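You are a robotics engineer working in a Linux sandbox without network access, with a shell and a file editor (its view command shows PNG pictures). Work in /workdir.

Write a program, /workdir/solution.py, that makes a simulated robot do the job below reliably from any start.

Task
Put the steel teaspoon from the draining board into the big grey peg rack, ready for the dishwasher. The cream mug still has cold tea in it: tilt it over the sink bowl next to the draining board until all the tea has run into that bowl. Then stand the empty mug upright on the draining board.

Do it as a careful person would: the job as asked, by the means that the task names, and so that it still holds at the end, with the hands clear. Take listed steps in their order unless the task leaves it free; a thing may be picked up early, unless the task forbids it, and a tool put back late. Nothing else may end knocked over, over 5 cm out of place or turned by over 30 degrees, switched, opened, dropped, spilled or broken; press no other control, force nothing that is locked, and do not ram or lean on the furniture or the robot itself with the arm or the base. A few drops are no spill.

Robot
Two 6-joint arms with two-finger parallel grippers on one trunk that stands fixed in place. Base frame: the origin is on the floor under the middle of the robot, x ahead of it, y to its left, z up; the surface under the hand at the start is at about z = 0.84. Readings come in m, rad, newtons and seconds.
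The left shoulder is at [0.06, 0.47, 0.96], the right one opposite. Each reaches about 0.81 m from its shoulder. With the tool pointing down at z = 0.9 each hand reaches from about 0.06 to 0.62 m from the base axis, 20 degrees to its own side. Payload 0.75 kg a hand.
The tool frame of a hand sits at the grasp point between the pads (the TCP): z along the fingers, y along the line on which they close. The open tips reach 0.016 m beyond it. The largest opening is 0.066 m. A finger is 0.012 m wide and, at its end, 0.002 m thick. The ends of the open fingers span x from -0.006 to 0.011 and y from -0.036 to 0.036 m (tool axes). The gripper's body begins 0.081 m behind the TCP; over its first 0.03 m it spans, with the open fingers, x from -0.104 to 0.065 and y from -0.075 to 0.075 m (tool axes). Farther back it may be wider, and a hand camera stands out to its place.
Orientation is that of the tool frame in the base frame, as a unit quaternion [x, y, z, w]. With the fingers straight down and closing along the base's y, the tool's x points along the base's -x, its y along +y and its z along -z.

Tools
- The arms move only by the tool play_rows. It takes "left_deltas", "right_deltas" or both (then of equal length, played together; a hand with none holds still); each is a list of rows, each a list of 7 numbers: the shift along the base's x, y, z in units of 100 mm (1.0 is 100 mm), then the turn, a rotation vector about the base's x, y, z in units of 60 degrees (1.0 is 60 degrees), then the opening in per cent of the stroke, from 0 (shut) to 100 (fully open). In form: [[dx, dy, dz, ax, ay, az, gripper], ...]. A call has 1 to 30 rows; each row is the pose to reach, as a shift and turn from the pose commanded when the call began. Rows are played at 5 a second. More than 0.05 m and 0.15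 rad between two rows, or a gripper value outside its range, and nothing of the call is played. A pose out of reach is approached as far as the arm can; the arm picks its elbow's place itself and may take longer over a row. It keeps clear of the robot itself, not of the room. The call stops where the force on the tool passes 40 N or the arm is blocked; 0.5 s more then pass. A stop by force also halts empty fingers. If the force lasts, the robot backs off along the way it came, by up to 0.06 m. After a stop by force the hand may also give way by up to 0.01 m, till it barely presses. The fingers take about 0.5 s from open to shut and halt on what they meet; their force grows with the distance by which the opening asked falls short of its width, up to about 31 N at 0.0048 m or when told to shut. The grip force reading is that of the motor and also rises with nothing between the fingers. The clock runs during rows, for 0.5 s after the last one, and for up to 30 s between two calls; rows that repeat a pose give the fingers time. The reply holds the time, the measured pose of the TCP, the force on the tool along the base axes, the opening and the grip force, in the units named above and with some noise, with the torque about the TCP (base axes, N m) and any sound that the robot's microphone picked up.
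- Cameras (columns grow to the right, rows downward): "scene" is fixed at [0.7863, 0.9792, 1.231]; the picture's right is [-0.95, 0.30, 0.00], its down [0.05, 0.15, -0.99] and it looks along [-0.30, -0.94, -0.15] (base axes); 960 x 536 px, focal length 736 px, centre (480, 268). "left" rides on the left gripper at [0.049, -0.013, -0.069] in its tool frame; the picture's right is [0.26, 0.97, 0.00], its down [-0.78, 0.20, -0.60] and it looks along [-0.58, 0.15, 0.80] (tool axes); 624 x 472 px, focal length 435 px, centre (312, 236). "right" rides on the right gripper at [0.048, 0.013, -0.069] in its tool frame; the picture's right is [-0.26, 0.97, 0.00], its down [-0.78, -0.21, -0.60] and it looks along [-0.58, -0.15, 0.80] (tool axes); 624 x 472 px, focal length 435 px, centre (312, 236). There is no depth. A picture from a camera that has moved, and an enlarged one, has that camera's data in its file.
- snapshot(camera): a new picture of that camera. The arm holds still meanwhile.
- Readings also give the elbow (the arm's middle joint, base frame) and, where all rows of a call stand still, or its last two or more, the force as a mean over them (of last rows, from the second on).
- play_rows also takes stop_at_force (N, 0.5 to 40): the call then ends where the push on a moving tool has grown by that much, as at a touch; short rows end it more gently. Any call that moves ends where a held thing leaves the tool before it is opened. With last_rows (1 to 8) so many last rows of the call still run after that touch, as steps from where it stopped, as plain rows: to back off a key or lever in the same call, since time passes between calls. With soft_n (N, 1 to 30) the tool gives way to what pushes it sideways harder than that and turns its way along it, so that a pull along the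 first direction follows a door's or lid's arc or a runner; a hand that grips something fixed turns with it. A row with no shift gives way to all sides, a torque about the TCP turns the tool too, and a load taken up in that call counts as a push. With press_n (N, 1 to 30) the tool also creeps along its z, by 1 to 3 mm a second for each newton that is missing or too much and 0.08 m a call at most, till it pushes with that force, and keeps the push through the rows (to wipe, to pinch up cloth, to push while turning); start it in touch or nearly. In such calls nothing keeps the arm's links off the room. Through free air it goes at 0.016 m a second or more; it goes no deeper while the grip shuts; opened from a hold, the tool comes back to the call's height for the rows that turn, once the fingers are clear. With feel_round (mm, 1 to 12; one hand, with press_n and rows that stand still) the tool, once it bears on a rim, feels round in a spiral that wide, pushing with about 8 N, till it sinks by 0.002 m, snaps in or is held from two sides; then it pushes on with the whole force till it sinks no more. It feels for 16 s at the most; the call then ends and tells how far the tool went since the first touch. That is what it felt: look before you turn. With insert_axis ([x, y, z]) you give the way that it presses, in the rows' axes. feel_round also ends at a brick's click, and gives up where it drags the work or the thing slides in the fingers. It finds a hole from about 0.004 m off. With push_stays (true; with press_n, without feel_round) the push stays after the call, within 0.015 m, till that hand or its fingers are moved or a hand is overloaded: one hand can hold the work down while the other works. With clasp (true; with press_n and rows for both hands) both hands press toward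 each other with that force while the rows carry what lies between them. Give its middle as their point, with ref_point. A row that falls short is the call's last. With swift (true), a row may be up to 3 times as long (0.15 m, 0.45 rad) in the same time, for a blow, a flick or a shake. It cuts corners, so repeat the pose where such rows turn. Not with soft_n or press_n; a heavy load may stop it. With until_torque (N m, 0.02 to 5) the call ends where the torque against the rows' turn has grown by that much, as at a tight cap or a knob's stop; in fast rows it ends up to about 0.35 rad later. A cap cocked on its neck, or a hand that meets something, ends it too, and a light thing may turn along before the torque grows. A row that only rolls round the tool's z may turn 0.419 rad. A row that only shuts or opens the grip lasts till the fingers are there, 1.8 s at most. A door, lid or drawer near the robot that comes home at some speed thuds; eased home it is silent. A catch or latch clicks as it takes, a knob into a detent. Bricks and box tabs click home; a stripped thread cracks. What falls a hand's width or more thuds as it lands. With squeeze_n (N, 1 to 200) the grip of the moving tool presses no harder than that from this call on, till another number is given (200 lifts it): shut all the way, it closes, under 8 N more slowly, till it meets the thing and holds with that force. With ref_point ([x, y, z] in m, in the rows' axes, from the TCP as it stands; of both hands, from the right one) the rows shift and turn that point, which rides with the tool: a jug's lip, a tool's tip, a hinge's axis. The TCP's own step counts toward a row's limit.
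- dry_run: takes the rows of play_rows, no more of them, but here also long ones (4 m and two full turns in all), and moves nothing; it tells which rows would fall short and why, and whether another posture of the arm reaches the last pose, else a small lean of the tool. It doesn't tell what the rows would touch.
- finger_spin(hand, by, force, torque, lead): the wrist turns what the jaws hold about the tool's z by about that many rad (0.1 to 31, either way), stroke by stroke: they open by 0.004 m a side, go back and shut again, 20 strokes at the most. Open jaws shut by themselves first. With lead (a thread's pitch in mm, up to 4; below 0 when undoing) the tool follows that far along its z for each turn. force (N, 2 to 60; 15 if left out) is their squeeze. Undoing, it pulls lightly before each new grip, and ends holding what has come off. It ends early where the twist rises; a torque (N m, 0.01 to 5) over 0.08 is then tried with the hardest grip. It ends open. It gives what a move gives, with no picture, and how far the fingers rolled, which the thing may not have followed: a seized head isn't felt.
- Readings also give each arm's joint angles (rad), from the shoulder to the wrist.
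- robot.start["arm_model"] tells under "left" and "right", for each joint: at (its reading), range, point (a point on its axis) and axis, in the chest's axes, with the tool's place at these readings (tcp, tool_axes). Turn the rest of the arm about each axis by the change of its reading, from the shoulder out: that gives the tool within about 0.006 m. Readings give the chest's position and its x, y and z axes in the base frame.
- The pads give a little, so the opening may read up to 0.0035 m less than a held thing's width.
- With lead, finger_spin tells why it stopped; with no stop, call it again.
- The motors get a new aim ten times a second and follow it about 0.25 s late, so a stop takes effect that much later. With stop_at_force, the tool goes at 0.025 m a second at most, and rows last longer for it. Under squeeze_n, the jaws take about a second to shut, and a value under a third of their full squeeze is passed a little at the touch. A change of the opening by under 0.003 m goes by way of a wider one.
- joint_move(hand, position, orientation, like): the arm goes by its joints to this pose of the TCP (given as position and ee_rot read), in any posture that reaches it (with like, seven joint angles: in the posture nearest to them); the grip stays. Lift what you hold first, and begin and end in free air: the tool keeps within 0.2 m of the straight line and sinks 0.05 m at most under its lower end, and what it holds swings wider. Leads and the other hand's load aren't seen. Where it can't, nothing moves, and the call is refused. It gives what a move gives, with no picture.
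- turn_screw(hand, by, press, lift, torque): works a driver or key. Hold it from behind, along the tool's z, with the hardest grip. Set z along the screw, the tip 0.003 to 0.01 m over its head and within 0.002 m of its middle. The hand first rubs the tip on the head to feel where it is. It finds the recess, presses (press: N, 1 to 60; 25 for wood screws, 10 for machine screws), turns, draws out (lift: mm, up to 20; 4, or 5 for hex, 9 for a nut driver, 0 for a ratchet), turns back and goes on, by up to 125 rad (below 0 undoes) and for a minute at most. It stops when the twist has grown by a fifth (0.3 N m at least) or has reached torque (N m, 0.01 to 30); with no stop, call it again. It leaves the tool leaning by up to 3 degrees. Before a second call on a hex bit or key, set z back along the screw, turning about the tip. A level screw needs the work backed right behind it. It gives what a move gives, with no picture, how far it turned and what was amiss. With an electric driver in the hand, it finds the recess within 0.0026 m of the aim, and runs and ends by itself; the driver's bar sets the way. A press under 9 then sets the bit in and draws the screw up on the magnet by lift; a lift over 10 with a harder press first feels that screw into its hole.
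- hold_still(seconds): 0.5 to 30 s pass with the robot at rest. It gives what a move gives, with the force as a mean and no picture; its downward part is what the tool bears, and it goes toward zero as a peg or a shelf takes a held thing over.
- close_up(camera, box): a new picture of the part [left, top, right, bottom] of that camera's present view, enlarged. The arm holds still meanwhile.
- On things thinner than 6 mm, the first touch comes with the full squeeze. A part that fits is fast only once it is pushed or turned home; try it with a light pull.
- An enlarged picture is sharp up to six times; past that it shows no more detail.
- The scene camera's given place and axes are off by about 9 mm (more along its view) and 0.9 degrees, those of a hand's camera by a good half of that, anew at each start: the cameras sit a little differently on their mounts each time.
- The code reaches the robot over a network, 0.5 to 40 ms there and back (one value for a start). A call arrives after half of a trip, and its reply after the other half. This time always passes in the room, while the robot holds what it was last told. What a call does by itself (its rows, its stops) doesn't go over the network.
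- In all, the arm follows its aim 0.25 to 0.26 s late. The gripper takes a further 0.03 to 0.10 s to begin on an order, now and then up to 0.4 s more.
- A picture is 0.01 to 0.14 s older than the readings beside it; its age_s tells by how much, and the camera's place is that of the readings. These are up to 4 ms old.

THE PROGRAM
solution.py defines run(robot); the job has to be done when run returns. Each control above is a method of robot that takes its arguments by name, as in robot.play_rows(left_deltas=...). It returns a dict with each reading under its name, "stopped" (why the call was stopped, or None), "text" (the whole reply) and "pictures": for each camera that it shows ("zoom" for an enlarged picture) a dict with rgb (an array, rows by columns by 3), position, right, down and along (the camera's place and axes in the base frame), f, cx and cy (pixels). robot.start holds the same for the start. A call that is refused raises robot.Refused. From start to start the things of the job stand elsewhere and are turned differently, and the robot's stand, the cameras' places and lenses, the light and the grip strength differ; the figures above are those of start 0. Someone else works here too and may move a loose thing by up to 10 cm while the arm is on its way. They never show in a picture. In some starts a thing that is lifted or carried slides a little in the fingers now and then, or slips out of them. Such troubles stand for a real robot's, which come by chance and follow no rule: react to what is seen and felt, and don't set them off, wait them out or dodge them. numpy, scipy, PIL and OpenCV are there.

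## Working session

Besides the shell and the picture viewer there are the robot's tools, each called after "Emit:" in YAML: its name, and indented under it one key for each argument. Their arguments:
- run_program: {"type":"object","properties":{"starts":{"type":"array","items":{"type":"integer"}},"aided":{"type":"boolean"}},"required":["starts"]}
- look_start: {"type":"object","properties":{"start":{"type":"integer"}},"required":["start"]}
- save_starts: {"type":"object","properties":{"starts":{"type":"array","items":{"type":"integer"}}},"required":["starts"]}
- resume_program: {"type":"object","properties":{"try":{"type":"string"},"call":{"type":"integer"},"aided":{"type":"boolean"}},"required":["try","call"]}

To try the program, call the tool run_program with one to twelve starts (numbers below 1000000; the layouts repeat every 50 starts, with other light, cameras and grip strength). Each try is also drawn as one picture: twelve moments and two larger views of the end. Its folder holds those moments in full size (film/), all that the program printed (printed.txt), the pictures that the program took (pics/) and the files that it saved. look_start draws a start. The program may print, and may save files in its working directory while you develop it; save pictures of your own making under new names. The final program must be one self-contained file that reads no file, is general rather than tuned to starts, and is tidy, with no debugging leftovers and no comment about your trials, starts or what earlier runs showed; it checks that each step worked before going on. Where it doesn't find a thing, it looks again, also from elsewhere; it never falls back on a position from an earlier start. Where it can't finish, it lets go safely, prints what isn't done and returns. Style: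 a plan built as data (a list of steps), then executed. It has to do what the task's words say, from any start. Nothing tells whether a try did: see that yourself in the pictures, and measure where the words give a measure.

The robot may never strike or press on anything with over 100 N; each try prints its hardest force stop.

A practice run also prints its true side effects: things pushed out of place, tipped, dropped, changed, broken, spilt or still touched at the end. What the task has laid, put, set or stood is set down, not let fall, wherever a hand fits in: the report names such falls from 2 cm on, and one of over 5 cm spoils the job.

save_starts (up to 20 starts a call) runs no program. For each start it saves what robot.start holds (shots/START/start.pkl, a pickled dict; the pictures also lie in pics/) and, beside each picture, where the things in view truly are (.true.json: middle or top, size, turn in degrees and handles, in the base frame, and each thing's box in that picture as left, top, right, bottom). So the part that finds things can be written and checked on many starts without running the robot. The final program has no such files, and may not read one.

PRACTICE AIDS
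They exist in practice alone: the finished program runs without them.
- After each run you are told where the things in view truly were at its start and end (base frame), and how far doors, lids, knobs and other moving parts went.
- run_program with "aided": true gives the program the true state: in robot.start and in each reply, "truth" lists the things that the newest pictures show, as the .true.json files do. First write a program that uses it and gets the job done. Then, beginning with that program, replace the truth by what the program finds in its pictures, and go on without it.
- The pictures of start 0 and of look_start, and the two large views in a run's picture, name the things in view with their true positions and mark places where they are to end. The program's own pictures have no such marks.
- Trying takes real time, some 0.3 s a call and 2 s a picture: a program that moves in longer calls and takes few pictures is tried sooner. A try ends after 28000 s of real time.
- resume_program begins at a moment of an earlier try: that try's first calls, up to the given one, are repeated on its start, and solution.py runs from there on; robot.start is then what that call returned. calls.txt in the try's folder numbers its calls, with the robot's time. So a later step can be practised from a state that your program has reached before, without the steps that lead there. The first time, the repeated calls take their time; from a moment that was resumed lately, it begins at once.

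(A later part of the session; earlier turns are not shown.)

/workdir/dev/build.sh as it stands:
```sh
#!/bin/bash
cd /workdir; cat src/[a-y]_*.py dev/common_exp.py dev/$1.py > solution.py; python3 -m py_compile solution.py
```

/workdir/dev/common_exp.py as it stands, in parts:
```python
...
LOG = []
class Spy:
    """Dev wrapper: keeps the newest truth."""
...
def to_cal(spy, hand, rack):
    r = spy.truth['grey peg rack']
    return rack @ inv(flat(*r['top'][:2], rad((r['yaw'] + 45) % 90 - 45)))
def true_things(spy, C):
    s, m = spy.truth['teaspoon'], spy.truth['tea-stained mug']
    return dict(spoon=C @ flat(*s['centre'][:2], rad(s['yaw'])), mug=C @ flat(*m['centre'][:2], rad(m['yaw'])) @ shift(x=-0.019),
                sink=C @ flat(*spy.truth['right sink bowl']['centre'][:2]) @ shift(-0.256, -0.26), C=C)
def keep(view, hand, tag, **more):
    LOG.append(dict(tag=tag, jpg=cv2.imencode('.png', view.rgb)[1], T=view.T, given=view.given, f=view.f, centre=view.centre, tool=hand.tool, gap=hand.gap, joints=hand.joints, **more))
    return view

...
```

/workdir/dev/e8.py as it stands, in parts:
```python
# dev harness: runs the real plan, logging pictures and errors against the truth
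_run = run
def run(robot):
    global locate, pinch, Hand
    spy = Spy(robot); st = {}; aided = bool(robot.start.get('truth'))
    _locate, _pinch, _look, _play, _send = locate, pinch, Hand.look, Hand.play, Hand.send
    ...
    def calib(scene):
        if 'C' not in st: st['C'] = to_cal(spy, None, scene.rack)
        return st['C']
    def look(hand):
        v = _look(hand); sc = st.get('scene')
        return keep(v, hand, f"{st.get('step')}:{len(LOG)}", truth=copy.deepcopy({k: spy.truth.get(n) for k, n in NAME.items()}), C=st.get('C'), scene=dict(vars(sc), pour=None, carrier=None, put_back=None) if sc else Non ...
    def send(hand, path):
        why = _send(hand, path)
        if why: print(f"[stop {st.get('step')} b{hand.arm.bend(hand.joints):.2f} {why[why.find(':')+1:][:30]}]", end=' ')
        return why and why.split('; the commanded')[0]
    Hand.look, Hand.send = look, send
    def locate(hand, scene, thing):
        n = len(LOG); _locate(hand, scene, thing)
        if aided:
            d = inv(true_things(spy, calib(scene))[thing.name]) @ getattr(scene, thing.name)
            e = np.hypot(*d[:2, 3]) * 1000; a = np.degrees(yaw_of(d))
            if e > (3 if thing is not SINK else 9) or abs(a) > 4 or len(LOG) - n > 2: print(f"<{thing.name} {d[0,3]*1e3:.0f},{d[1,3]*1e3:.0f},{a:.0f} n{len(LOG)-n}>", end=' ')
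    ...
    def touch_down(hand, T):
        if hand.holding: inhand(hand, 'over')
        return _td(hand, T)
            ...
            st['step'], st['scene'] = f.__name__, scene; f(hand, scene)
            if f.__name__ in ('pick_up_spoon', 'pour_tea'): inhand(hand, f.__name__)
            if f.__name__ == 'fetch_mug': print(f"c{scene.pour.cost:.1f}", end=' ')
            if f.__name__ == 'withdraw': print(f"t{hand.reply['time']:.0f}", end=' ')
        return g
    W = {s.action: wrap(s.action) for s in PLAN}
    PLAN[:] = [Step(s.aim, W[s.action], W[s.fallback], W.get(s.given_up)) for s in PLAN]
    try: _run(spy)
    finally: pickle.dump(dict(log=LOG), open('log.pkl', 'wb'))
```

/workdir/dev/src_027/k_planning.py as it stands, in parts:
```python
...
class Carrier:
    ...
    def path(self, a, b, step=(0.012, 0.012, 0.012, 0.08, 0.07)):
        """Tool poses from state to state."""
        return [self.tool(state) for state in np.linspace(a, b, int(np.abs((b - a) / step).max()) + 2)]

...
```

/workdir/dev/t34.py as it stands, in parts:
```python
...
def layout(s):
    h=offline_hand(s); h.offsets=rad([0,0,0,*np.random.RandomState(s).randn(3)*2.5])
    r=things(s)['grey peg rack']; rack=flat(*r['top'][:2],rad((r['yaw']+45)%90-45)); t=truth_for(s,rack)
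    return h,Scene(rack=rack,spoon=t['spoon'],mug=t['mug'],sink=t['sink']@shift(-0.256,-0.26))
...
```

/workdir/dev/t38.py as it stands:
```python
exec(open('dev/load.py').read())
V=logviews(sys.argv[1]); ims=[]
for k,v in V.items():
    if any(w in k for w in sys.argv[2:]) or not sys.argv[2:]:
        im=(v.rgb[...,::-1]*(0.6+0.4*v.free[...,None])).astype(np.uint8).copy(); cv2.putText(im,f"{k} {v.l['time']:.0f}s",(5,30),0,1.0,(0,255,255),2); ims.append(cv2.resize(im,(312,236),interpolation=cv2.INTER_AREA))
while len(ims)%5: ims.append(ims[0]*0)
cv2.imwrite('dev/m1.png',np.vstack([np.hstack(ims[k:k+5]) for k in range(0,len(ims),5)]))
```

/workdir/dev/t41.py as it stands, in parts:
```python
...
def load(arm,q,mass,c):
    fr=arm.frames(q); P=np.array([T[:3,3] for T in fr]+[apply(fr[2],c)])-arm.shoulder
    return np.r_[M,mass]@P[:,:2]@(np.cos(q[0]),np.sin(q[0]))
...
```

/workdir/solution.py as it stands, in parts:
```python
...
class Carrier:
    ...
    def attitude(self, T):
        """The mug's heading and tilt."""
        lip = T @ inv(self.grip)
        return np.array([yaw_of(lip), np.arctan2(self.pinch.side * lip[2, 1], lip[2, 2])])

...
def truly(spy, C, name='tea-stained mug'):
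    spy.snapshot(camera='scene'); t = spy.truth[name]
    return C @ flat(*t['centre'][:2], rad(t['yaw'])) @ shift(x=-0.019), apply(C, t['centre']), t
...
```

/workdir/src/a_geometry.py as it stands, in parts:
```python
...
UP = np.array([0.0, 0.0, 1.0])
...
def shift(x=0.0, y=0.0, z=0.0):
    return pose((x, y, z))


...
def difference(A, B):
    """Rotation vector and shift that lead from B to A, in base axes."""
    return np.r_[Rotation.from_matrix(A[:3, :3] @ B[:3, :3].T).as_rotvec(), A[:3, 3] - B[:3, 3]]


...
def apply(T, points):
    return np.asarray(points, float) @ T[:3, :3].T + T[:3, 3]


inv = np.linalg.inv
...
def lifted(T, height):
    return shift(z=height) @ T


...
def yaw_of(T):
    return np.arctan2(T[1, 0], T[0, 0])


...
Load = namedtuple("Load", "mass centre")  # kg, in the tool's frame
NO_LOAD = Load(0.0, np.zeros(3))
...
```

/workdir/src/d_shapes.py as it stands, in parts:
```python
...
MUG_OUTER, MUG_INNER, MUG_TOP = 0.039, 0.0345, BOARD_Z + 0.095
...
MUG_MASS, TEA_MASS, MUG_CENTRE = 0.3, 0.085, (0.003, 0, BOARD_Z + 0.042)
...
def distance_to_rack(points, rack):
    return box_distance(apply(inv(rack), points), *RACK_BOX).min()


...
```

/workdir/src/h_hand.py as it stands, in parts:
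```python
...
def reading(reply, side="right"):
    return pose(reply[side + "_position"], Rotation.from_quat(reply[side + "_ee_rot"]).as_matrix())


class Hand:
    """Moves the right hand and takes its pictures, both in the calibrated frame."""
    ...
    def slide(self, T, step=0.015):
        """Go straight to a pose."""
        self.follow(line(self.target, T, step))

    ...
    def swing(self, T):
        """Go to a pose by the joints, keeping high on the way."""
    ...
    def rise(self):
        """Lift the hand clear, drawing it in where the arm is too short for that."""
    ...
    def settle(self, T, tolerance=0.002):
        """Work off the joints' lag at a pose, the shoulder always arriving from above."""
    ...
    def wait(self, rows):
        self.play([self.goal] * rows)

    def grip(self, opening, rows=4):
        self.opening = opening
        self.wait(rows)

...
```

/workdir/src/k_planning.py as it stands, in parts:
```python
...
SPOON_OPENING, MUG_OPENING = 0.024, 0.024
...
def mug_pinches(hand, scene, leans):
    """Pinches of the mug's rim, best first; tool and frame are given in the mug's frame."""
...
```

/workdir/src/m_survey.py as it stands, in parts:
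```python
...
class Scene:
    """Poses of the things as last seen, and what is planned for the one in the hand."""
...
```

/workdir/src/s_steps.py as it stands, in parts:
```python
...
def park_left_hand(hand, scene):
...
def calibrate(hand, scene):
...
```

```bash
cd /workdir; cat > dev/t47.py <<'E'
exec(open('/workdir/dev/load.py').read())
for run in sys.argv[2:]:
    D=pickle.load(open(f'/workdir/runs/{run}/log.pkl','rb'))['log']; last=None
    for l in D:
        t=l['truth'][sys.argv[1]]; k=t and (tuple(t['centre']),t['yaw'],t.get('tilt'),t.get('foot_top_z'))
        if k!=last: print(run,l['tag'],l['time'],k,'gap',l['gap']); last=k
E
python3 dev/t47.py mug 035_start30 035_start35; python3 dev/t47.py spoon 035_start30 035_start4 035_start16;  python3 dev/t38.py 035_start35 fetch_mug:2 fetch_mug:1; ls runs/035_start35/film runs/035_start30/film | tr '\n' ' '
```

```text
035_start30 calibrate:0 5.4 ((0.544, -0.027, 0.887), 17.0, 0, [0.84, 0.935]) gap 0.066
035_start30 fetch_mug:32 249.4 ((0.545, -0.028, 0.887), 16.0, 0, [0.84, 0.935]) gap 0.0069
035_start30 fetch_mug:33 252.3 ((0.549, -0.024, 0.912), 15.0, 2, [0.863, 0.96]) gap 0.0069
035_start30 fetch_mug:34 259.6 ((0.451, -0.041, 0.91), 8.0, 2, [0.861, 0.959]) gap 0.0069
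035_start30 fetch_mug:35 277.5 ((0.451, -0.039, 0.887), 8.0, 0, [0.84, 0.935]) gap 0.0657
035_start30 pick_up_mug:38 304.4 ((0.452, -0.038, 0.888), 10.0, 1, [0.84, 0.936]) gap 0.0053
035_start30 pick_up_mug:39 307.1 ((0.455, -0.033, 0.912), 9.0, 0, [0.865, 0.96]) gap 0.0053
035_start30 fetch_mug:40 320.6 ((0.556, 0.272, 0.579), -49.0, 89, [0.518, 0.64]) gap 0.0657
035_start35 calibrate:0 5.4 ((0.619, -0.026, 0.887), -48.0, 0, [0.84, 0.935]) gap 0.0659
035_start35 fetch_mug:21 159.0 ((0.619, -0.02, 0.909), -47.0, 2, [0.86, 0.959]) gap 0.0067
035_start35 fetch_mug:22 174.2 ((0.568, 0.113, 0.579), -14.0, 89, [0.517, 0.64]) gap 0.0659
035_start30 calibrate:0 5.4 ((0.382, -0.006, 0.845), 25.0, 13, [0.835, 0.856]) gap 0.066
035_start30 locate_rack:15 96.9 ((0.349, -0.021, 0.852), 23.0, 6, [0.838, 0.866]) gap 0.0657
035_start30 locate_rack:21 140.9 ((0.386, -0.073, 0.846), 22.0, 13, [0.835, 0.857]) gap 0.0657
035_start30 rack_spoon:27 187.8 ((0.592, -0.231, 0.996), 180.0, 17, [0.968, 1.024]) gap 0.005
035_start30 check_spoon:28 217.1 ((0.601, -0.232, 0.86), -180.0, 0, [0.853, 0.867]) gap 0.0657
035_start4 calibrate:0 5.4 ((0.412, -0.026, 0.846), -55.0, 1, [0.838, 0.854]) gap 0.066
035_start4 locate_rack:15 104.5 ((0.411, -0.011, 0.846), -67.0, 13, [0.835, 0.857]) gap 0.066
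035_start4 rack_spoon:21 155.4 ((0.597, -0.238, 0.991), 177.0, 23, [0.965, 1.016]) gap 0.005
035_start4 check_spoon:22 188.3 ((0.605, -0.236, 0.86), 176.0, 0, [0.853, 0.867]) gap 0.0657
035_start16 calibrate:0 5.9 ((0.446, -0.004, 0.846), -176.0, 1, [0.838, 0.854]) gap 0.066
035_start16 locate_rack:16 106.8 ((0.444, -0.068, 0.846), -167.0, 11, [0.835, 0.857]) gap 0.0656
035_start16 rack_spoon:22 164.9 ((0.622, -0.188, 0.998), -180.0, 12, [0.976, 1.019]) gap 0.0051
035_start16 check_spoon:23 193.7 ((0.623, -0.191, 0.86), -180.0, 0, [0.853, 0.867]) gap 0.066
runs/035_start30/film: 00_0s.png 01_27s.png 02_68s.png 03_91s.png 04_120s.png 05_156s.png 06_199s.png 07_249s.png 08_292s.png 09_345s.png 10_480s.png 11_553s.png  runs/035_start35/film: 00_0s.png 01_19s.png 02_45s.png 03_65s.png 04_80s.png 05_100s.png 06_139s.png 07_156s.png 08_192s.png 09_231s.png 10_293s.png 11_329s.png 
```

View /workdir/dev/m1.png

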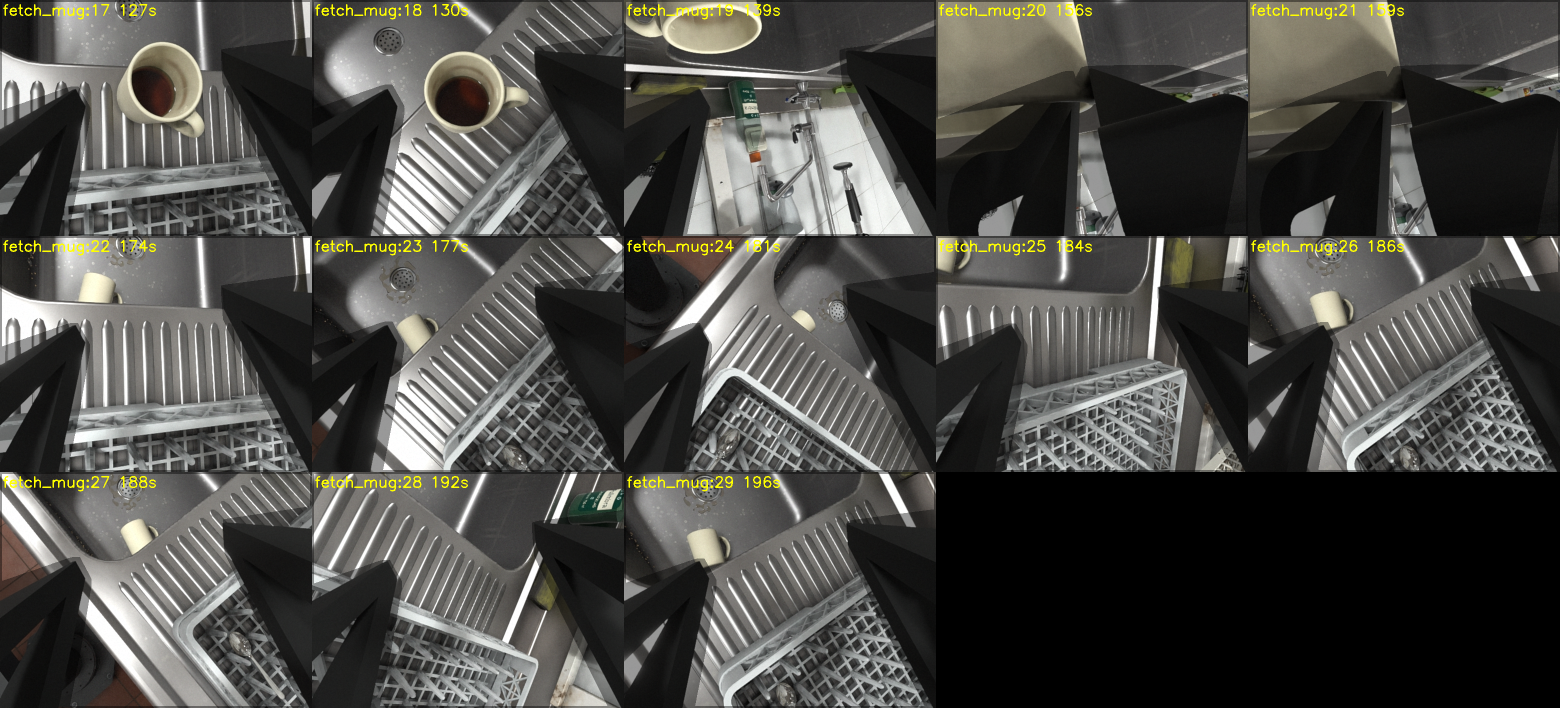

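```bash
cd /workdir; cat dev/mk10.py | cut -c1-200 | head -20; sed -n 40,54p runs/035_start4/calls.txt | tr '\n' ';'; echo; grep -n -B6 -A8 "159.0 s" runs/035_start35/calls.txt | tr '\n' ';'; echo;  grep -n -B6 -A8 "307.1 s" runs/035_start30/calls.txt | tr '\n' ';'
```

```text
exec(open('/workdir/dev/load.py').read())
import base64
s=30; h=offline_hand(s); D=pickle.load(open(f'/workdir/runs/027_start{s}/log.pkl','rb'))['log']
l=D[28]; sc=Scene(**l['scene']); pin=Pinch(*l['pinch']); car=Carrier(h,sc,pin)
qc=h.arm.inverse(l['tool']); off=qc-l['joints']; print('off',off)
best=min(car.pours(),key=lambda o:np.linalg.norm(difference(car.tool(o[2]),l['tool'])*(.1,.1,.1,1,1,1))); print(best, difference(car.tool(best[2]),l['tool']))
poses=car.path(best[2],best[1]); path=np.array([h.joints_for(T) for T in poses])
for T,q in zip(poses,path):
    e,w,t=h.arm.frames(q); fore=np.linspace(e[:3,3],w[:3,3],30)
    print(q.round(2),'bend %.2f fore %.3f body %.3f'%(h.arm.bend(q),distance_to_rack(fore,sc.rack),distance_to_rack(apply(T,BODY_POINTS),sc.rack)),apply(inv(sc.rack),w[:3,3]).round(3))
st=pickle.load(open(f'/workdir/shots/{s}/start.pkl','rb'))
open('/workdir/dev/d10.py','w').write('MODEL=%r\nPATH=np.array(%r)\n'%({k:(st[k] if k=='arm_model' else list(st[k])) for k in ('arm_model','chest position')},(path-off).round(4).tolist()))
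40 84.2 s play_rows;41 85.3 s play_rows;42 86.0 s play_rows;43 86.7 s play_rows;44 87.4 s play_rows;45 88.1 s play_rows;46 88.9 s play_rows;47 90.2 s play_rows;48 92.1 s play_rows;49 92.1 s snapshot;50 94.0 s play_rows;51 96.0 s play_rows;52 96.8 s joint_move;53 98.5 s play_rows;54 100.5 s play_rows;
81-81 152.3 s play_rows;82-82 154.2 s play_rows;83-83 156.1 s play_rows;84-84 156.1 s snapshot;85-85 156.2 s snapshot;86-86 158.1 s play_rows;87:87 159.0 s play_rows;88:88 159.0 s snapshot;89-89 159.1 s snapshot;90-90 163.1 s play_rows;91-91 163.8 s joint_move;92-92 165.5 s play_rows;93-93 167.2 s play_rows;94-94 168.6 s play_rows;95-95 174.2 s play_rows;96-96 174.2 s snapshot;
183-183 301.0 s play_rows;184-184 302.5 s play_rows;185-185 304.4 s play_rows;186-186 304.5 s snapshot;187-187 304.5 s snapshot;188-188 306.2 s play_rows;189:189 307.1 s play_rows;190:190 307.1 s snapshot;191-191 307.2 s snapshot;192-192 312.4 s play_rows;193-193 313.2 s joint_move;194-194 314.9 s play_rows;195-195 316.2 s play_rows;196-196 317.6 s play_rows;197-197 320.6 s play_rows;198-198 320.6 s snapshot;
```

```bash
cd /workdir; cat > dev/e11.py <<'E'
def run(robot):
    spy = Spy(robot); N = 'teaspoon'
    def say(tag, r):
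        spy.snapshot(camera='scene'); t = spy.truth[N]; T = reading(r)
        print(tag, f"t{r['time']:.1f} g{r['right_finger_gap']*1e3:.1f} f{r['right_grip_force']} z{T[2,3]:.3f}", (apply(inv(T), t['centre']) * 1e3).round(0), t['yaw'], t['tilt'], t['foot_top_z'], (r['stopped'] or '')[:60])
    say('start', robot.start)
    for k in range(14):
        r = spy.play_rows(right_deltas=[[0, 0, 0.1, 0, 0, 0, 0]]); say(k, r)
        if r['right_finger_gap'] < 0.0004: break
        if k in (3, 13): spy.snapshot(camera='right')
E
dev/build.sh e11
```

```text
(no output)
```

Emit:
resume_program:
  try: "035_start4"
  call: 48
  aided: true

```text
start 4: the program ran to its end; ended at 97 s after 16 calls; force stops 0; side effects: teaspoon was let fall 3 cm into its place; picture: runs/036_start4/film.png
truly, at the start (base frame, m): teaspoon middle [0.412, -0.026, 0.846], turned -55.0 degrees; grey peg rack top [0.67, -0.366, 0.852], turned -90.0 degrees; tea-stained mug middle [0.639, -0.038, 0.887], turned 172.0 degrees; right sink bowl middle [0.654, 0.289, 0.69], turned -90.0 degrees; draining board top [0.64, -0.3, 0.84], turned -90.0 degrees
truly, at the end (base frame, m): teaspoon middle [0.402, -0.022, 0.853], turned -57.0 degrees; tea-stained mug middle [0.639, -0.038, 0.887], turned 172.0 degrees; right sink bowl middle [0.654, 0.289, 0.69], turned -90.0 degrees; draining board top [0.64, -0.3, 0.84], turned -90.0 degrees; grey peg rack middle [0.67, -0.366, 0.891], turned -90.0 degrees
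start t92.1 g5.3 f29.8 z0.854 [13.  0.  9.] -58.0 8 [0.836, 0.856] 
0 t92.8 g5.3 f29.9 z0.854 [14. -0.  9.] -58.0 9 [0.836, 0.857] 
1 t93.6 g5.3 f29.8 z0.856 [13. -0.  8.] -58.0 10 [0.838, 0.86] 
2 t94.3 g5.3 f30.4 z0.862 [14.  0.  9.] -58.0 11 [0.843, 0.866] 
3 t95.1 g5.3 f29.8 z0.870 [14.  0.  9.] -58.0 11 [0.851, 0.873] 
4 t95.9 g5.3 f29.0 z0.876 [13.  0.  9.] -58.0 11 [0.857, 0.88] 
5 t96.6 g5.3 f30.1 z0.884 [14.  1.  8.] -58.0 12 [0.865, 0.888] 
6 t97.4 g0.0 f11.2 z0.896 [ 1.  6. 42.] -58.0 17 [0.833, 0.875]
```

```bash
cd /workdir; python3 - <<'E'
p='dev/e8.py'; s=open(p).read()
s=s.replace("""    def send(hand, path):
        why = _send(hand, path)
""","""    def send(hand, path):
        if FINE and hand.load.mass and aided:
            for k in range(0, len(path), FINE):
                why = _send(hand, path[k:k + FINE])
                _, c, t = truly(spy, calib(st['scene'])); p = apply(inv(hand.tool), c) * 1000 - st['ref']; r = apply(inv(st['scene'].sink), c)
                print(f"\\n{st['step'][:5]} t{hand.reply['time']:.0f} g{hand.gap*1e3:.1f} f{hand.reply['right_grip_force']:.0f} {p.round(0)} t{t['tilt']}/{np.degrees(st['scene'].carrier.attitude(hand.tool)[1]):.0f} z{t['foot_top_z'][0]*1e3-840:.0f} at {r[0]*1e3:.0f},{r[1]*1e3:.0f}", end=' ')
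                if why or not hand.holding: raise SystemExit_()
        else: why = _send(hand, path)
""")
s=s.replace("_run = run\n","_run = run\nFINE = 0\nclass SystemExit_(Exception): pass\n")
s=s.replace("    finally: pickle","    except SystemExit_: pass\n    finally: pickle")
open(p,'w').write(s)
E
dev/build.sh e8; sed -i 's/^FINE = 0/FINE = 3/' solution.py
```

```text
(no output)
```

Emit:
run_program:
  starts: [35]
  aided: true

```text
start 35: the program ran to its end; ended at 192 s after 161 calls; force stops 0; side effects: none; picture: runs/037_start35/film.png
truly, at the start (base frame, m): teaspoon middle [0.433, -0.031, 0.846], turned -121.0 degrees; grey peg rack top [0.678, -0.366, 0.852], turned -90.0 degrees; tea-stained mug middle [0.619, -0.026, 0.887], turned -48.0 degrees; right sink bowl middle [0.654, 0.289, 0.69], turned -90.0 degrees; draining board top [0.64, -0.3, 0.84], turned -90.0 degrees
truly, at the end (base frame, m): teaspoon middle [0.501, -0.255, 0.86], turned 97.0 degrees; tea-stained mug middle [0.499, -0.042, 0.887], turned -36.0 degrees; right sink bowl middle [0.654, 0.289, 0.69], turned -90.0 degrees; grey peg rack middle [0.677, -0.362, 0.891], turned -90.0 degrees
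truly, parts that move: dishwasher door turns from 0 (shut) to 90 (open) degrees: 0 at the start, 0 to 0 on the way, 0 at the end
g5.1 L50 g6.5 
fetch t153 g6.5 f22 [0. 1. 2.] t2/0 z10 at 215,-52 
fetch t154 g6.5 f22 [1. 1. 2.] t2/0 z18 at 216,-52 
fetch t155 g6.5 f22 [1. 1. 2.] t2/0 z18 at 216,-52 
fetch t156 g6.5 f22 [1. 1. 3.] t2/0 z19 at 206,-38 
fetch t157 g6.5 f21 [1. 1. 2.] t2/-0 z19 at 186,-20 
fetch t158 g6.5 f21 [1. 1. 3.] t1/-1 z18 at 166,-6 
fetch t159 g6.5 f22 [ 1. -0.  2.] t1/-0 z18 at 143,5 
fetch t161 g6.5 f22 [ 1. -0.  3.] t1/-0 z17 at 117,12 
fetch t162 g6.5 f22 [ 1. -0.  3.] t1/0 z18 at 90,14 
fetch t163 g5.4 f22 [-0. -1. 11.] t4/-1 z11 at 62,18 
fetch t164 g5.4 f22 [ 0. -1. 11.] t5/0 z9 at 34,11 
fetch t165 g5.4 f22 [ 0. -2. 12.] t5/-0 z9 at 9,2 
fetch t167 g5.4 f22 [ 0. -1. 11.] t5/0 z10 at -12,-13 
fetch t168 g5.4 f22 [ 0. -1. 10.] t5/0 z9 at -19,-19 
fetch t169 g5.4 f22 [ 0. -1. 10.] t5/-0 z11 at -21,-19 
fetch t171 g5.4 f22 [-0. -1. 11.] t5/-0 z12 at -16,-16 
fetch t172 g5.4 f22 [-0. -1. 11.] t5/-0 z12 at -3,-15 
fetch t173 g5.4 f22 [ 0. -0. 12.] t5/-1 z13 at 18,-17 
fetch t174 g4.1 f21 [ 2.  0. 15.] t5/-1 z11 at 45,-26 
fetch t175 g4.3 f22 [ 2.  1. 14.] t6/-0 z11 at 76,-50 
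fetch t176 g4.3 f22 [ 2.  1. 14.] t7/0 z11 at 97,-75 
fetch t178 g4.3 f22 [ 2.  1. 14.] t6/-0 z13 at 96,-76 
fetch t179 g4.3 f22 [ 2.  2. 14.] t6/-0 z12 at 96,-76 
fetch t180 g4.3 f22 [ 2.  2. 14.] t6/0 z8 at 95,-75 
fetch t181 g4.3 f22 [ 2.  1. 15.] t6/0 z7 at 95,-75 
fetch t182 g4.3 f22 [ 2.  1. 14.] t6/-0 z5 at 98,-75 
fetch t183 g4.3 f22 [ 2.  1. 15.] t6/-0 z4 at 98,-75 
fetch t184 g4.3 f22 [ 2.  1. 14.] t6/-0 z7 at 97,-76 
fetch t185 g4.3 f22 [ 1.  1. 14.] t6/0 z5 at 97,-76 (over slid 1,1,14 t6 g4.3) 
fetch t186 g4.3 f22 [ 2.  1. 15.] t6/0 z3 at 95,-76 
fetch t186 g4.3 f22 [ 2.  1. 15.] t6/0 z-2 at 95,-76 
fetch t187 g4.3 f22 [ 2.  1. 15.] t6/0 z-5 at 95,-76 
fetch t188 g4.1 f22 [ 2.  1. 14.] t6/0 z-5 at 95,-76 
fetch t189 g4.1 f22 [ 1.  1. 14.] t6/0 z-5 at 96,-75 
fetch t189 g4.1 f22 [ 1. -0. 13.] t5/0 z-4 at 96,-75 
fetch t192 g24.0 f0 [-0.  3. 18.] t0/0 z0 at 95,-70
```

```bash
cd /workdir; python3 - <<'E'
p='dev/e8.py'; s=open(p).read()
s=s.replace("if FINE and hand.load.mass and aided:","if FINE and hand.load.mass and aided and st['step'] in FINE_IN:").replace("FINE = 0\n","FINE = 0; FINE_IN = ('pour_tea',)\n")
open(p,'w').write(s)
E
dev/build.sh e8; sed -i 's/^FINE = 0/FINE = 3/' solution.py
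```

```text
(no output)
```

Emit:
run_program:
  starts: [30]
  aided: true

```text
start 30: the program ran to its end; ended at 279 s after 204 calls; force stops 0; side effects: none; picture: runs/038_start30/film.png
truly, at the start (base frame, m): teaspoon middle [0.382, -0.006, 0.845], turned 25.0 degrees; grey peg rack top [0.605, -0.357, 0.852], turned 179.0 degrees; tea-stained mug middle [0.544, -0.027, 0.887], turned 17.0 degrees; right sink bowl middle [0.603, 0.289, 0.69], turned -90.0 degrees; draining board top [0.59, -0.3, 0.84], turned -90.0 degrees; grey peg rack middle [0.605, -0.357, 0.891], turned 179.0 degrees
truly, at the end (base frame, m): teaspoon middle [0.53, -0.28, 0.86], turned -5.0 degrees; grey peg rack top [0.608, -0.359, 0.852], turned 179.0 degrees; tea-stained mug middle [0.45, -0.029, 0.887], turned 30.0 degrees; right sink bowl middle [0.603, 0.289, 0.69], turned -90.0 degrees; draining board top [0.59, -0.3, 0.84], turned -90.0 degrees; grey peg rack middle [0.608, -0.359, 0.891], turned 179.0 degrees
g5.3 L35 g6.9 c3.9 L25 g5.3 (up slid 5,2,18 t4 g5.0) 
pour_ t209 g5.0 f24 [ 4.  3. 18.] t9/5 z2 at 97,-45 
pour_ t210 g5.0 f23 [ 4.  3. 19.] t17/13 z-2 at 84,-22 
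pour_ t211 g5.0 f24 [ 4.  3. 18.] t25/21 z-5 at 75,5 
pour_ t212 g5.0 f22 [ 4.  3. 18.] t33/29 z-6 at 68,35 
pour_ t214 g5.0 f23 [ 2.  2. 18.] t39/37 z-6 at 68,67 
pour_ t215 g5.0 f23 [ 2.  2. 17.] t47/45 z-7 at 69,99 
pour_ t216 g5.0 f23 [ 1.  2. 18.] t54/53 z-5 at 76,132 
pour_ t217 g5.0 f24 [ 1.  2. 17.] t57/56 z-3 at 79,142 
pour_ t218 g5.0 f24 [ 1.  2. 17.] t60/59 z0 at 79,148 
pour_ t219 g5.0 f23 [ 1.  2. 17.] t64/63 z4 at 82,153 
pour_ t220 g5.0 f23 [ 0.  2. 17.] t68/67 z14 at 87,158 
pour_ t221 g5.0 f23 [ 1.  1. 17.] t73/72 z20 at 91,159 
pour_ t223 g5.0 f23 [ 1.  1. 17.] t77/76 z27 at 94,160 
pour_ t224 g5.0 f24 [ 1.  1. 16.] t81/81 z34 at 96,159 
pour_ t225 g5.0 f23 [ 1.  1. 17.] t85/85 z39 at 96,158 
pour_ t226 g5.0 f23 [ 1.  1. 16.] t89/89 z59 at 99,159 
pour_ t227 g5.0 f23 [ 1.  1. 17.] t94/93 z74 at 102,161 
pour_ t228 g5.0 f23 [ 0.  1. 17.] t98/98 z88 at 104,160 
pour_ t230 g5.0 f23 [ 1.  1. 16.] t103/103 z104 at 106,159 
pour_ t231 g5.0 f23 [ 1.  1. 17.] t107/106 z117 at 107,157 
pour_ t232 g5.0 f23 [ 1.  1. 16.] t111/111 z133 at 108,154 
pour_ t233 g5.0 f23 [ 0.  1. 17.] t114/114 z144 at 109,152 
pour_ t234 g5.0 f23 [ 0.  1. 16.] t114/114 z144 at 109,151 
pour_ t235 g5.0 f23 [ 0.  1. 16.] t114/114 z144 at 109,151 
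pour_ t236 g5.0 f23 [ 0.  1. 16.] t114/114 z143 at 109,151 
pour_ t238 g5.0 f23 [ 0.  1. 16.] t114/114 z143 at 109,151 
pour_ t239 g5.0 f23 [ 0.  1. 16.] t114/114 z143 at 109,151 
pour_ t240 g5.0 f23 [ 1.  1. 16.] t114/114 z143 at 109,151 
pour_ t241 g5.0 f23 [ 1.  1. 16.] t114/114 z143 at 109,151 (pour_tea slid 1,1,16 t114 g5.0) (over slid 4,0,21 t2 g3.6) t279 Done.
```

```bash
cd /workdir; cat > dev/t48.py <<'E'
exec(open('/workdir/dev/t34.py').read().split("if __name__")[0])
rows=[]
for s in range(40):
    h,sc=layout(s); m=inv(sc.sink)@sc.mug; r=np.linalg.norm(sc.mug[:2,3]-h.arm.shoulder[:2]); sp=inv(sc.sink)@sc.spoon
    rows.append((r,f"{s}: r{r*1e3:.0f} sink {sc.sink[0,3]*1e3:.0f},{sc.sink[1,3]*1e3:.0f} mug {m[0,3]*1e3:.0f},{m[1,3]*1e3:.0f},{np.degrees(yaw_of(m)):.0f} rk{distance_to_rack(sc.mug[None,:3,3]+.9*UP,sc.rack)*1e3:.0f}"))
rows.sort(); print(' | '.join(r[1] for r in rows))
E
python3 dev/t48.py; cat dev/e6b.py | cut -c1-200 | head -30
```

```text
5: r510 sink 298,-21 mug 101,-68,18 rk94 | 13: r514 sink 298,-71 mug 167,-83,90 rk62 | 39: r536 sink 298,-21 mug 128,-57,-6 rk88 | 12: r544 sink 298,-71 mug 168,-37,-81 rk108 | 33: r546 sink 298,-21 mug 155,-70,-25 rk84 | 23: r563 sink 298,29 mug 138,-81,88 rk64 | 37: r565 sink 347,-71 mug 151,-43,-91 rk102 | 34: r567 sink 348,-21 mug 132,-69,78 rk76 | 20: r573 sink 348,-71 mug 189,-82,19 rk63 | 28: r579 sink 347,-71 mug 176,-50,173 rk96 | 17: r581 sink 347,-71 mug 206,-91,0 rk54 | 38: r585 sink 347,-21 mug 132,-41,-98 rk104 | 26: r590 sink 348,-21 mug 153,-57,-51 rk106 | 11: r592 sink 347,-21 mug 179,-83,-172 rk62 | 32: r593 sink 298,-21 mug 187,-35,-8 rk110 | 8: r594 sink 298,-21 mug 216,-67,48 rk78 | 36: r594 sink 347,-21 mug 178,-79,108 rk66 | 25: r597 sink 298,29 mug 156,-50,-83 rk95 | 2: r598 sink 298,-21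 mug 243,-92,92 rk53 | 9: r608 sink 347,-21 mug 156,-32,-180 rk113 | 6: r609 sink 347,-71 mug 223,-67,9 rk78 | 19: r610 sink 298,-21 mug 244,-75,-14 rk70 | 27: r618 sink 348,-21 mug 200,-70,57 rk75 | 15: r618 sink 348,-21 mug 203,-74,-28 rk85 | 0: r629 sink 348,-21 mug 216,-73,75 rk72 | 24: r630 sink 348,29 mug 148,-44,-172 rk86 | 31: r630 sink 348,-71 mug 240,-55,154 rk90 | 18: r637 sink 348,-71 mug 265,-83,178 rk62 | 21: r639 sink 347,-21 mug 215,-54,-160 rk91 | 30: r639 sink 347,29 mug 179,-62,17 rk73 | 1: r646 sink 348,-21 mug 217,-46,-39 rk99 | 10: r650 sink 347,-21 mug 223,-45,-89 rk100 | 7: r669 sink 348,29 mug 212,-54,-30 rk90 | 14: r671 sink 348,29 mug 214,-53,-152 rk92 | 16: r686 sink 398,29 mug 203,-78,-13 rk67 | 22: r687 sink 348,29 mug 221,-36,-77 rk109 | 3: r690 sink 398,29 mug 212,-83,164 rk62 | 29: r701 sink 348,29 mug 247,-46,-171 rk99 | 35: r713 sink 398,29 mug 208,-41,-48 rk104 | 4: r736 sink 398,29 mug 260,-70,172 rk75
def run(robot):
    spy = Spy(robot); hand = Hand(spy); ref = []; M = 'tea-stained mug'
    def say(tag, name=M, reset=False):
        _, c, t = truly(spy, C, name); p = apply(inv(hand.tool), c) * 1000
        if reset: ref[:] = [p]
        print(tag, ','.join(f'{x:.0f}' for x in p - ref[0]).replace('-0', '0'), f"z{1000 * c[2] - 840:.0f} t{t['tilt']} g{hand.gap * 1000:.1f} F{np.linalg.norm(hand.reply['right_contact_force']):.0f}"
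    try:
        park_left_hand(spy)
        rack = calibrate(hand)
        C = to_cal(spy, hand, rack); sc = NS(rack=rack, **true_things(spy, C))
        car, way, a, b = pouring_grasp(hand, sc); T = sc.mug @ car.pinch.tool
        hand.swing(lifted(T, MUG_HOVER + 0.02)); hand.grip(MUG_OPENING, 2); hand.settle(lifted(T, 0.045)); keep(hand.look(), hand, 'hover', mug=sc.mug)
        hand.slide(T, 0.005); hand.settle(T); say('down', M, True)
        hand.grip(0, 6); say('shut'); keep(hand.look(), hand, 'shut', held=inv(car.pinch.tool))
        hand.slide(way[0], 0.005); hand.settle(way[0]); say('up')
        print()
        for j in range(1, len(way), 2):
            hand.follow(way[j:j + 2]); print(j, (hand.joints + hand.arm.zero).round(2), hand.reply['right_contact_force'], hand.reply['right_wrist_torque'])
        say('50')
        poses = car.path(a, b, (1, 1, 1, 1, rad(1.7)))
        for j in range(1, len(poses), 3):
            hand.follow(poses[j:j + 3], 4); v = keep(hand.look(), hand, f'pour{j}', held=inv(car.pinch.tool))
            p = spy.start['pictures']['scene']; u, w = View(p).project(a[:3]).astype(int); u, w = int(np.clip(u, 100, 860)), int(np.clip(w, 75, 461))
            spy.close_up(camera='scene', box=[u - 100, w - 75, u + 100, w + 75]); t = spy.truth[M]
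            print(t['tilt'], f"F{np.linalg.norm(hand.reply['right_contact_force']):.0f}", hand.reply['text'].split('\n')[-1][:60] if 'ound' in hand.reply['text'] else '', end=' ')
        hand.wait(10); say('115')
        hand.follow(car.path(b, a), 4); say('b50'); _, way = car.to_board(a)
        hand.follow(way, 4); hand.settle(way[-1]); say('over'); keep(hand.look(), hand, 'over', held=inv(car.pinch.tool))
        print(hand.touch_down(lifted(way[-1], -CARRY_HEIGHT - 0.015)), end=' '); say('set')
        hand.grip(MUG_OPENING, 5)
```

```bash
cd /workdir; cat > dev/e12.py <<'E'
def run(robot):
    global rim_pinch, MUG_OPENING
    spy = Spy(robot); hand = Hand(spy); scene = Scene(); M = 'tea-stained mug'
    park_left_hand(hand, scene); calibrate(hand, scene); C = to_cal(spy, hand, scene.rack)
    scene.sink = true_things(spy, C)['sink']
    def say(tag, reset=False):
        m, c, t = truly(spy, C); p = apply(inv(hand.tool), c) * 1000
        if reset: say.ref = p
        print(tag, ','.join(f'{x:.0f}' for x in p - say.ref).replace('-0', '0'), f"t{t['tilt']} g{hand.gap * 1000:.1f};", end=' ')
    for lean, depth, along, radius, op in TESTS:
      try:
        rim_pinch = lambda l: (along / 1e3, radius / 1e3, MUG_TOP - depth / 1e3); MUG_OPENING = op / 1e3
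        scene.mug = truly(spy, C)[0]
        opts = mug_pinches(hand, scene, [lean]); print(f"\nL{lean} d{depth} a{along} r{radius}:", end=' ')
        if not opts: print('none', end=''); continue
        T = scene.mug @ opts[0][2].tool; up = depth / 1e3 + 0.02
        hand.swing(lifted(T, up)); hand.grip(MUG_OPENING, 2); hand.settle(lifted(T, up - 0.01)); hand.slide(T, 0.005); hand.settle(T)
        m = truly(spy, C)[0]; print(f"miss{np.linalg.norm(difference(hand.tool, T)[3:])*1e3:.0f} push{np.linalg.norm((m - scene.mug)[:2,3])*1e3:.0f}", end=' ')
        say('', True); hand.grip(0, 6); say('shut'); hand.load = Load(0.385, apply(inv(opts[0][2].tool), MUG_CENTRE))
        hand.slide(lifted(T, 0.025), 0.005); hand.wait(2); say('up'); keep(hand.look(), hand, f'L{lean}d{depth}', held=inv(opts[0][2].tool))
        hand.touch_down(lifted(T, -0.015))
      except Trouble as e: print(str(e)[:60], end=' ')
      hand.grip(MUG_OPENING, 5); hand.load = NO_LOAD; hand.rise(); hand.trim = np.zeros(6)
    pickle.dump(dict(log=LOG), open('log.pkl', 'wb'))
TESTS = [(0, 35, 0, 36, 24), (0, 50, 0, 34, 28), (0, 62, 0, 33, 30), (15, 45, 8, 34, 28), (15, 58, 12, 32, 32), (25, 32, 7, 36, 24), (25, 45, 14, 33, 30), (25, 55, 18, 31, 34), (45, 20, 10, 36, 24), (45, 32, 19, 32, 32)]
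E
dev/build.sh e12
```

```text
(no output)
```

Emit:
run_program:
  starts: [13,39]
  aided: true

```text
start 13: the program ran to its end; ended at 339 s after 286 calls; force stops 0; side effects: none; picture: runs/039_start13/film.png
truly, at the start (base frame, m): teaspoon middle [0.327, -0.127, 0.845], turned -123.0 degrees; grey peg rack top [0.557, -0.466, 0.852], turned -90.0 degrees; tea-stained mug middle [0.465, -0.135, 0.887], turned 90.0 degrees; right sink bowl middle [0.554, 0.189, 0.69], turned -90.0 degrees; draining board top [0.54, -0.4, 0.84], turned -90.0 degrees; grey peg rack middle [0.557, -0.466, 0.891], turned -90.0 degrees; dishwasher start key middle [0.261, -0.59, 0.776], slid to -0.0 (shut 0.0, open 0.002); lower wire basket middle [0.808, -0.522, 1.112], turned -90.0 degrees
truly, at the end (base frame, m): teaspoon middle [0.327, -0.127, 0.845], turned -123.0 degrees; tea-stained mug middle [0.506, -0.115, 0.887], turned 118.0 degrees; right sink bowl middle [0.554, 0.189, 0.69], turned -90.0 degrees; grey peg rack middle [0.557, -0.466, 0.891], turned -90.0 degrees; green-backed sponge middle [0.887, -0.085, 1.025]; steel wool scourer middle [0.885, -0.058, 1.049], turned -90.0 degrees; worn yellow sponge middle [0.882, -0.024, 0.862]
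truly, parts that move: dishwasher start key slides from 0 (shut) to 2 (open) mm: -0 at the start, -0 to -0 on the way, -0 at the end

L0 d35 a0 r36: miss2 push0  0,0,0 t0 g23.6; shut 0,0,0 t0 g3.8; up -1,0,0 t1 g3.8; 
L0 d50 a0 r34: miss1 push0  0,0,0 t0 g27.7; shut 0,-3,-1 t0 g3.8; up -1,-3,-1 t1 g3.8; 
L0 d62 a0 r33: miss1 push0  0,0,0 t0 g30.0; shut 1,-1,-2 t2 g4.9; up 1,-2,-2 t3 g4.9; 
L15 d45 a8 r34: miss2 push0  0,0,0 t0 g28.1; shut -4,-2,-3 t3 g7.2; up 0,-1,-3 t9 g5.3; 
L15 d58 a12 r32: miss1 push0  0,0,0 t0 g32.3; shut 0,-4,-2 t2 g8.0; up -3,-3,-3 t7 g5.7; 
L25 d32 a7 r36: miss2 push0  0,0,0 t0 g23.6; shut -3,2,0 t1 g5.7; up -2,2,1 t1 g5.3; 
L25 d45 a14 r33: miss1 push0  0,0,0 t0 g30.4; shut 0,-3,-2 t2 g9.9; up -5,-2,0 t9 g6.8; 
L25 d55 a18 r31: miss1 push1  0,0,0 t0 g33.4; shut 0,-2,-2 t1 g12.9; up -6,-3,0 t16 g6.5; 
L45 d20 a10 r36: miss1 push0  0,0,0 t0 g24.3; shut 1,-2,-2 t2 g8.7; up 1,-3,3 t3 g8.0; 
L45 d32 a19 r32: miss7 push1  0,0,0 t0 g31.9; shut 0,-2,-2 t1 g13.3; up -6,3,3 t2 g9.9;

start 39: the program ran to its end; ended at 340 s after 292 calls; force stops 0; side effects: none; picture: runs/039_start39/film.png
truly, at the start (base frame, m): teaspoon middle [0.34, -0.09, 0.846], turned -90.0 degrees; grey peg rack top [0.554, -0.416, 0.852], turned -90.0 degrees; tea-stained mug middle [0.445, -0.08, 0.887], turned -6.0 degrees; right sink bowl middle [0.554, 0.239, 0.69], turned -90.0 degrees; draining board top [0.54, -0.35, 0.84], turned -90.0 degrees; grey peg rack middle [0.554, -0.416, 0.891], turned -90.0 degrees
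truly, at the end (base frame, m): teaspoon middle [0.34, -0.09, 0.846], turned -90.0 degrees; grey peg rack top [0.554, -0.416, 0.852], turned -90.0 degrees; tea-stained mug middle [0.472, -0.087, 0.887], turned -43.0 degrees; right sink bowl middle [0.554, 0.239, 0.69], turned -90.0 degrees; grey peg rack middle [0.554, -0.416, 0.891], turned -90.0 degrees; green-backed sponge middle [0.888, -0.035, 1.025]; steel wool scourer middle [0.885, -0.008, 1.049], turned -90.0 degrees; worn yellow sponge middle [0.882, 0.026, 0.862]

L0 d35 a0 r36: miss1 push0  0,0,0 t0 g24.5; shut 0,0,0 t0 g4.0; up 1,0,1 t2 g4.0; 
L0 d50 a0 r34: miss1 push0  0,0,0 t0 g28.0; shut -1,1,0 t0 g5.3; up -1,0,0 t1 g5.5; 
L0 d62 a0 r33: miss1 push0  0,0,0 t0 g30.2; shut 0,0,-2 t2 g4.5; up 0,0,-1 t2 g4.5; 
L15 d45 a8 r34: miss1 push0  0,0,0 t0 g28.0; shut 0,2,-1 t0 g5.5; up 0,1,0 t1 g5.3; 
L15 d58 a12 r32: miss2 push0  0,0,0 t0 g32.3; shut 4,3,-3 t2 g7.7; up -1,3,-2 t8 g5.5; 
L25 d32 a7 r36: miss1 push0  0,0,0 t0 g24.5; shut 0,0,-2 t2 g5.5; up 0,-1,-1 t2 g5.3; 
L25 d45 a14 r33: miss1 push0  0,0,0 t0 g30.2; shut 2,0,-3 t2 g9.0; up -3,-1,2 t7 g7.0; 
L25 d55 a18 r31: miss1 push1  0,0,0 t0 g33.8; shut 1,-1,-3 t1 g12.5; up -8,-1,-1 t17 g6.0; 
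L45 d20 a10 r36: miss2 push0  0,0,0 t0 g24.3; shut 2,2,-5 t3 g7.5; stopped in row 2 (right hand): the held thing left the tool; 
L45 d32 a19 r32: miss6 push0  0,0,0 t0 g31.5; shut 3,-1,-4 t1 g11.8; up -3,0,5 t6 g8.5;
```

```bash
cd /workdir; cat > dev/e13.py <<'E'
def run(robot):
    global rim_pinch, MUG_OPENING
    spy = Spy(robot); hand = Hand(spy); scene = Scene(); M = 'tea-stained mug'
    park_left_hand(hand, scene); calibrate(hand, scene); C = to_cal(spy, hand, scene.rack)
    scene.sink = true_things(spy, C)['sink']
    def say(tag, reset=False):
        m, c, t = truly(spy, C); p = apply(inv(hand.tool), c) * 1000
        if reset or np.linalg.norm(p - say.ref) > 2.5:
            if not reset: print(f"{tag}:", ','.join(f'{x:.0f}' for x in p - say.ref).replace('-0', '0'), f"t{t['tilt']} g{hand.gap * 1000:.1f} z{t['foot_top_z'][0]*1e3-840:.0f};", end=' ')
            say.ref = p; keep(hand.look(), hand, f'{tag}-{len(LOG)}', held=inv(opts[0][2].tool), truth=dict(t), C=C)
    rim_pinch = lambda l: (0.03 * np.tan(l), 0.036, MUG_TOP - 0.06)
    for k in range(3):
      try:
        scene.mug = truly(spy, C)[0]
        opts = mug_pinches(hand, scene, [0, 5, 10]); T = scene.mug @ opts[0][2].tool; print(f"\nL{opts[0][2].lean}", end=' ')
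        hand.swing(lifted(T, 0.08)); hand.grip(MUG_OPENING, 2); hand.settle(lifted(T, 0.07)); hand.slide(T, 0.005); hand.settle(T)
        hand.grip(0, 6); say('shut', True); print('f', hand.reply['right_grip_force'], end=' '); hand.load = Load(0.385, apply(inv(opts[0][2].tool), MUG_CENTRE))
        hand.slide(lifted(T, 0.055), 0.005); say('up')
        for j in range(8):
            hand.slide(shift(-0.06 * (j % 2 == 0), 0, 0.055) @ T, 0.006); say(j)
        hand.touch_down(lifted(T, -0.015))
      except Trouble as e: print(str(e)[:60], end=' '); say('end')
      hand.grip(MUG_OPENING, 5); hand.load = NO_LOAD; hand.rise(); hand.trim = np.zeros(6)
    pickle.dump(dict(log=LOG), open('log.pkl', 'wb'))
E
dev/build.sh e13
```

```text
(no output)
```

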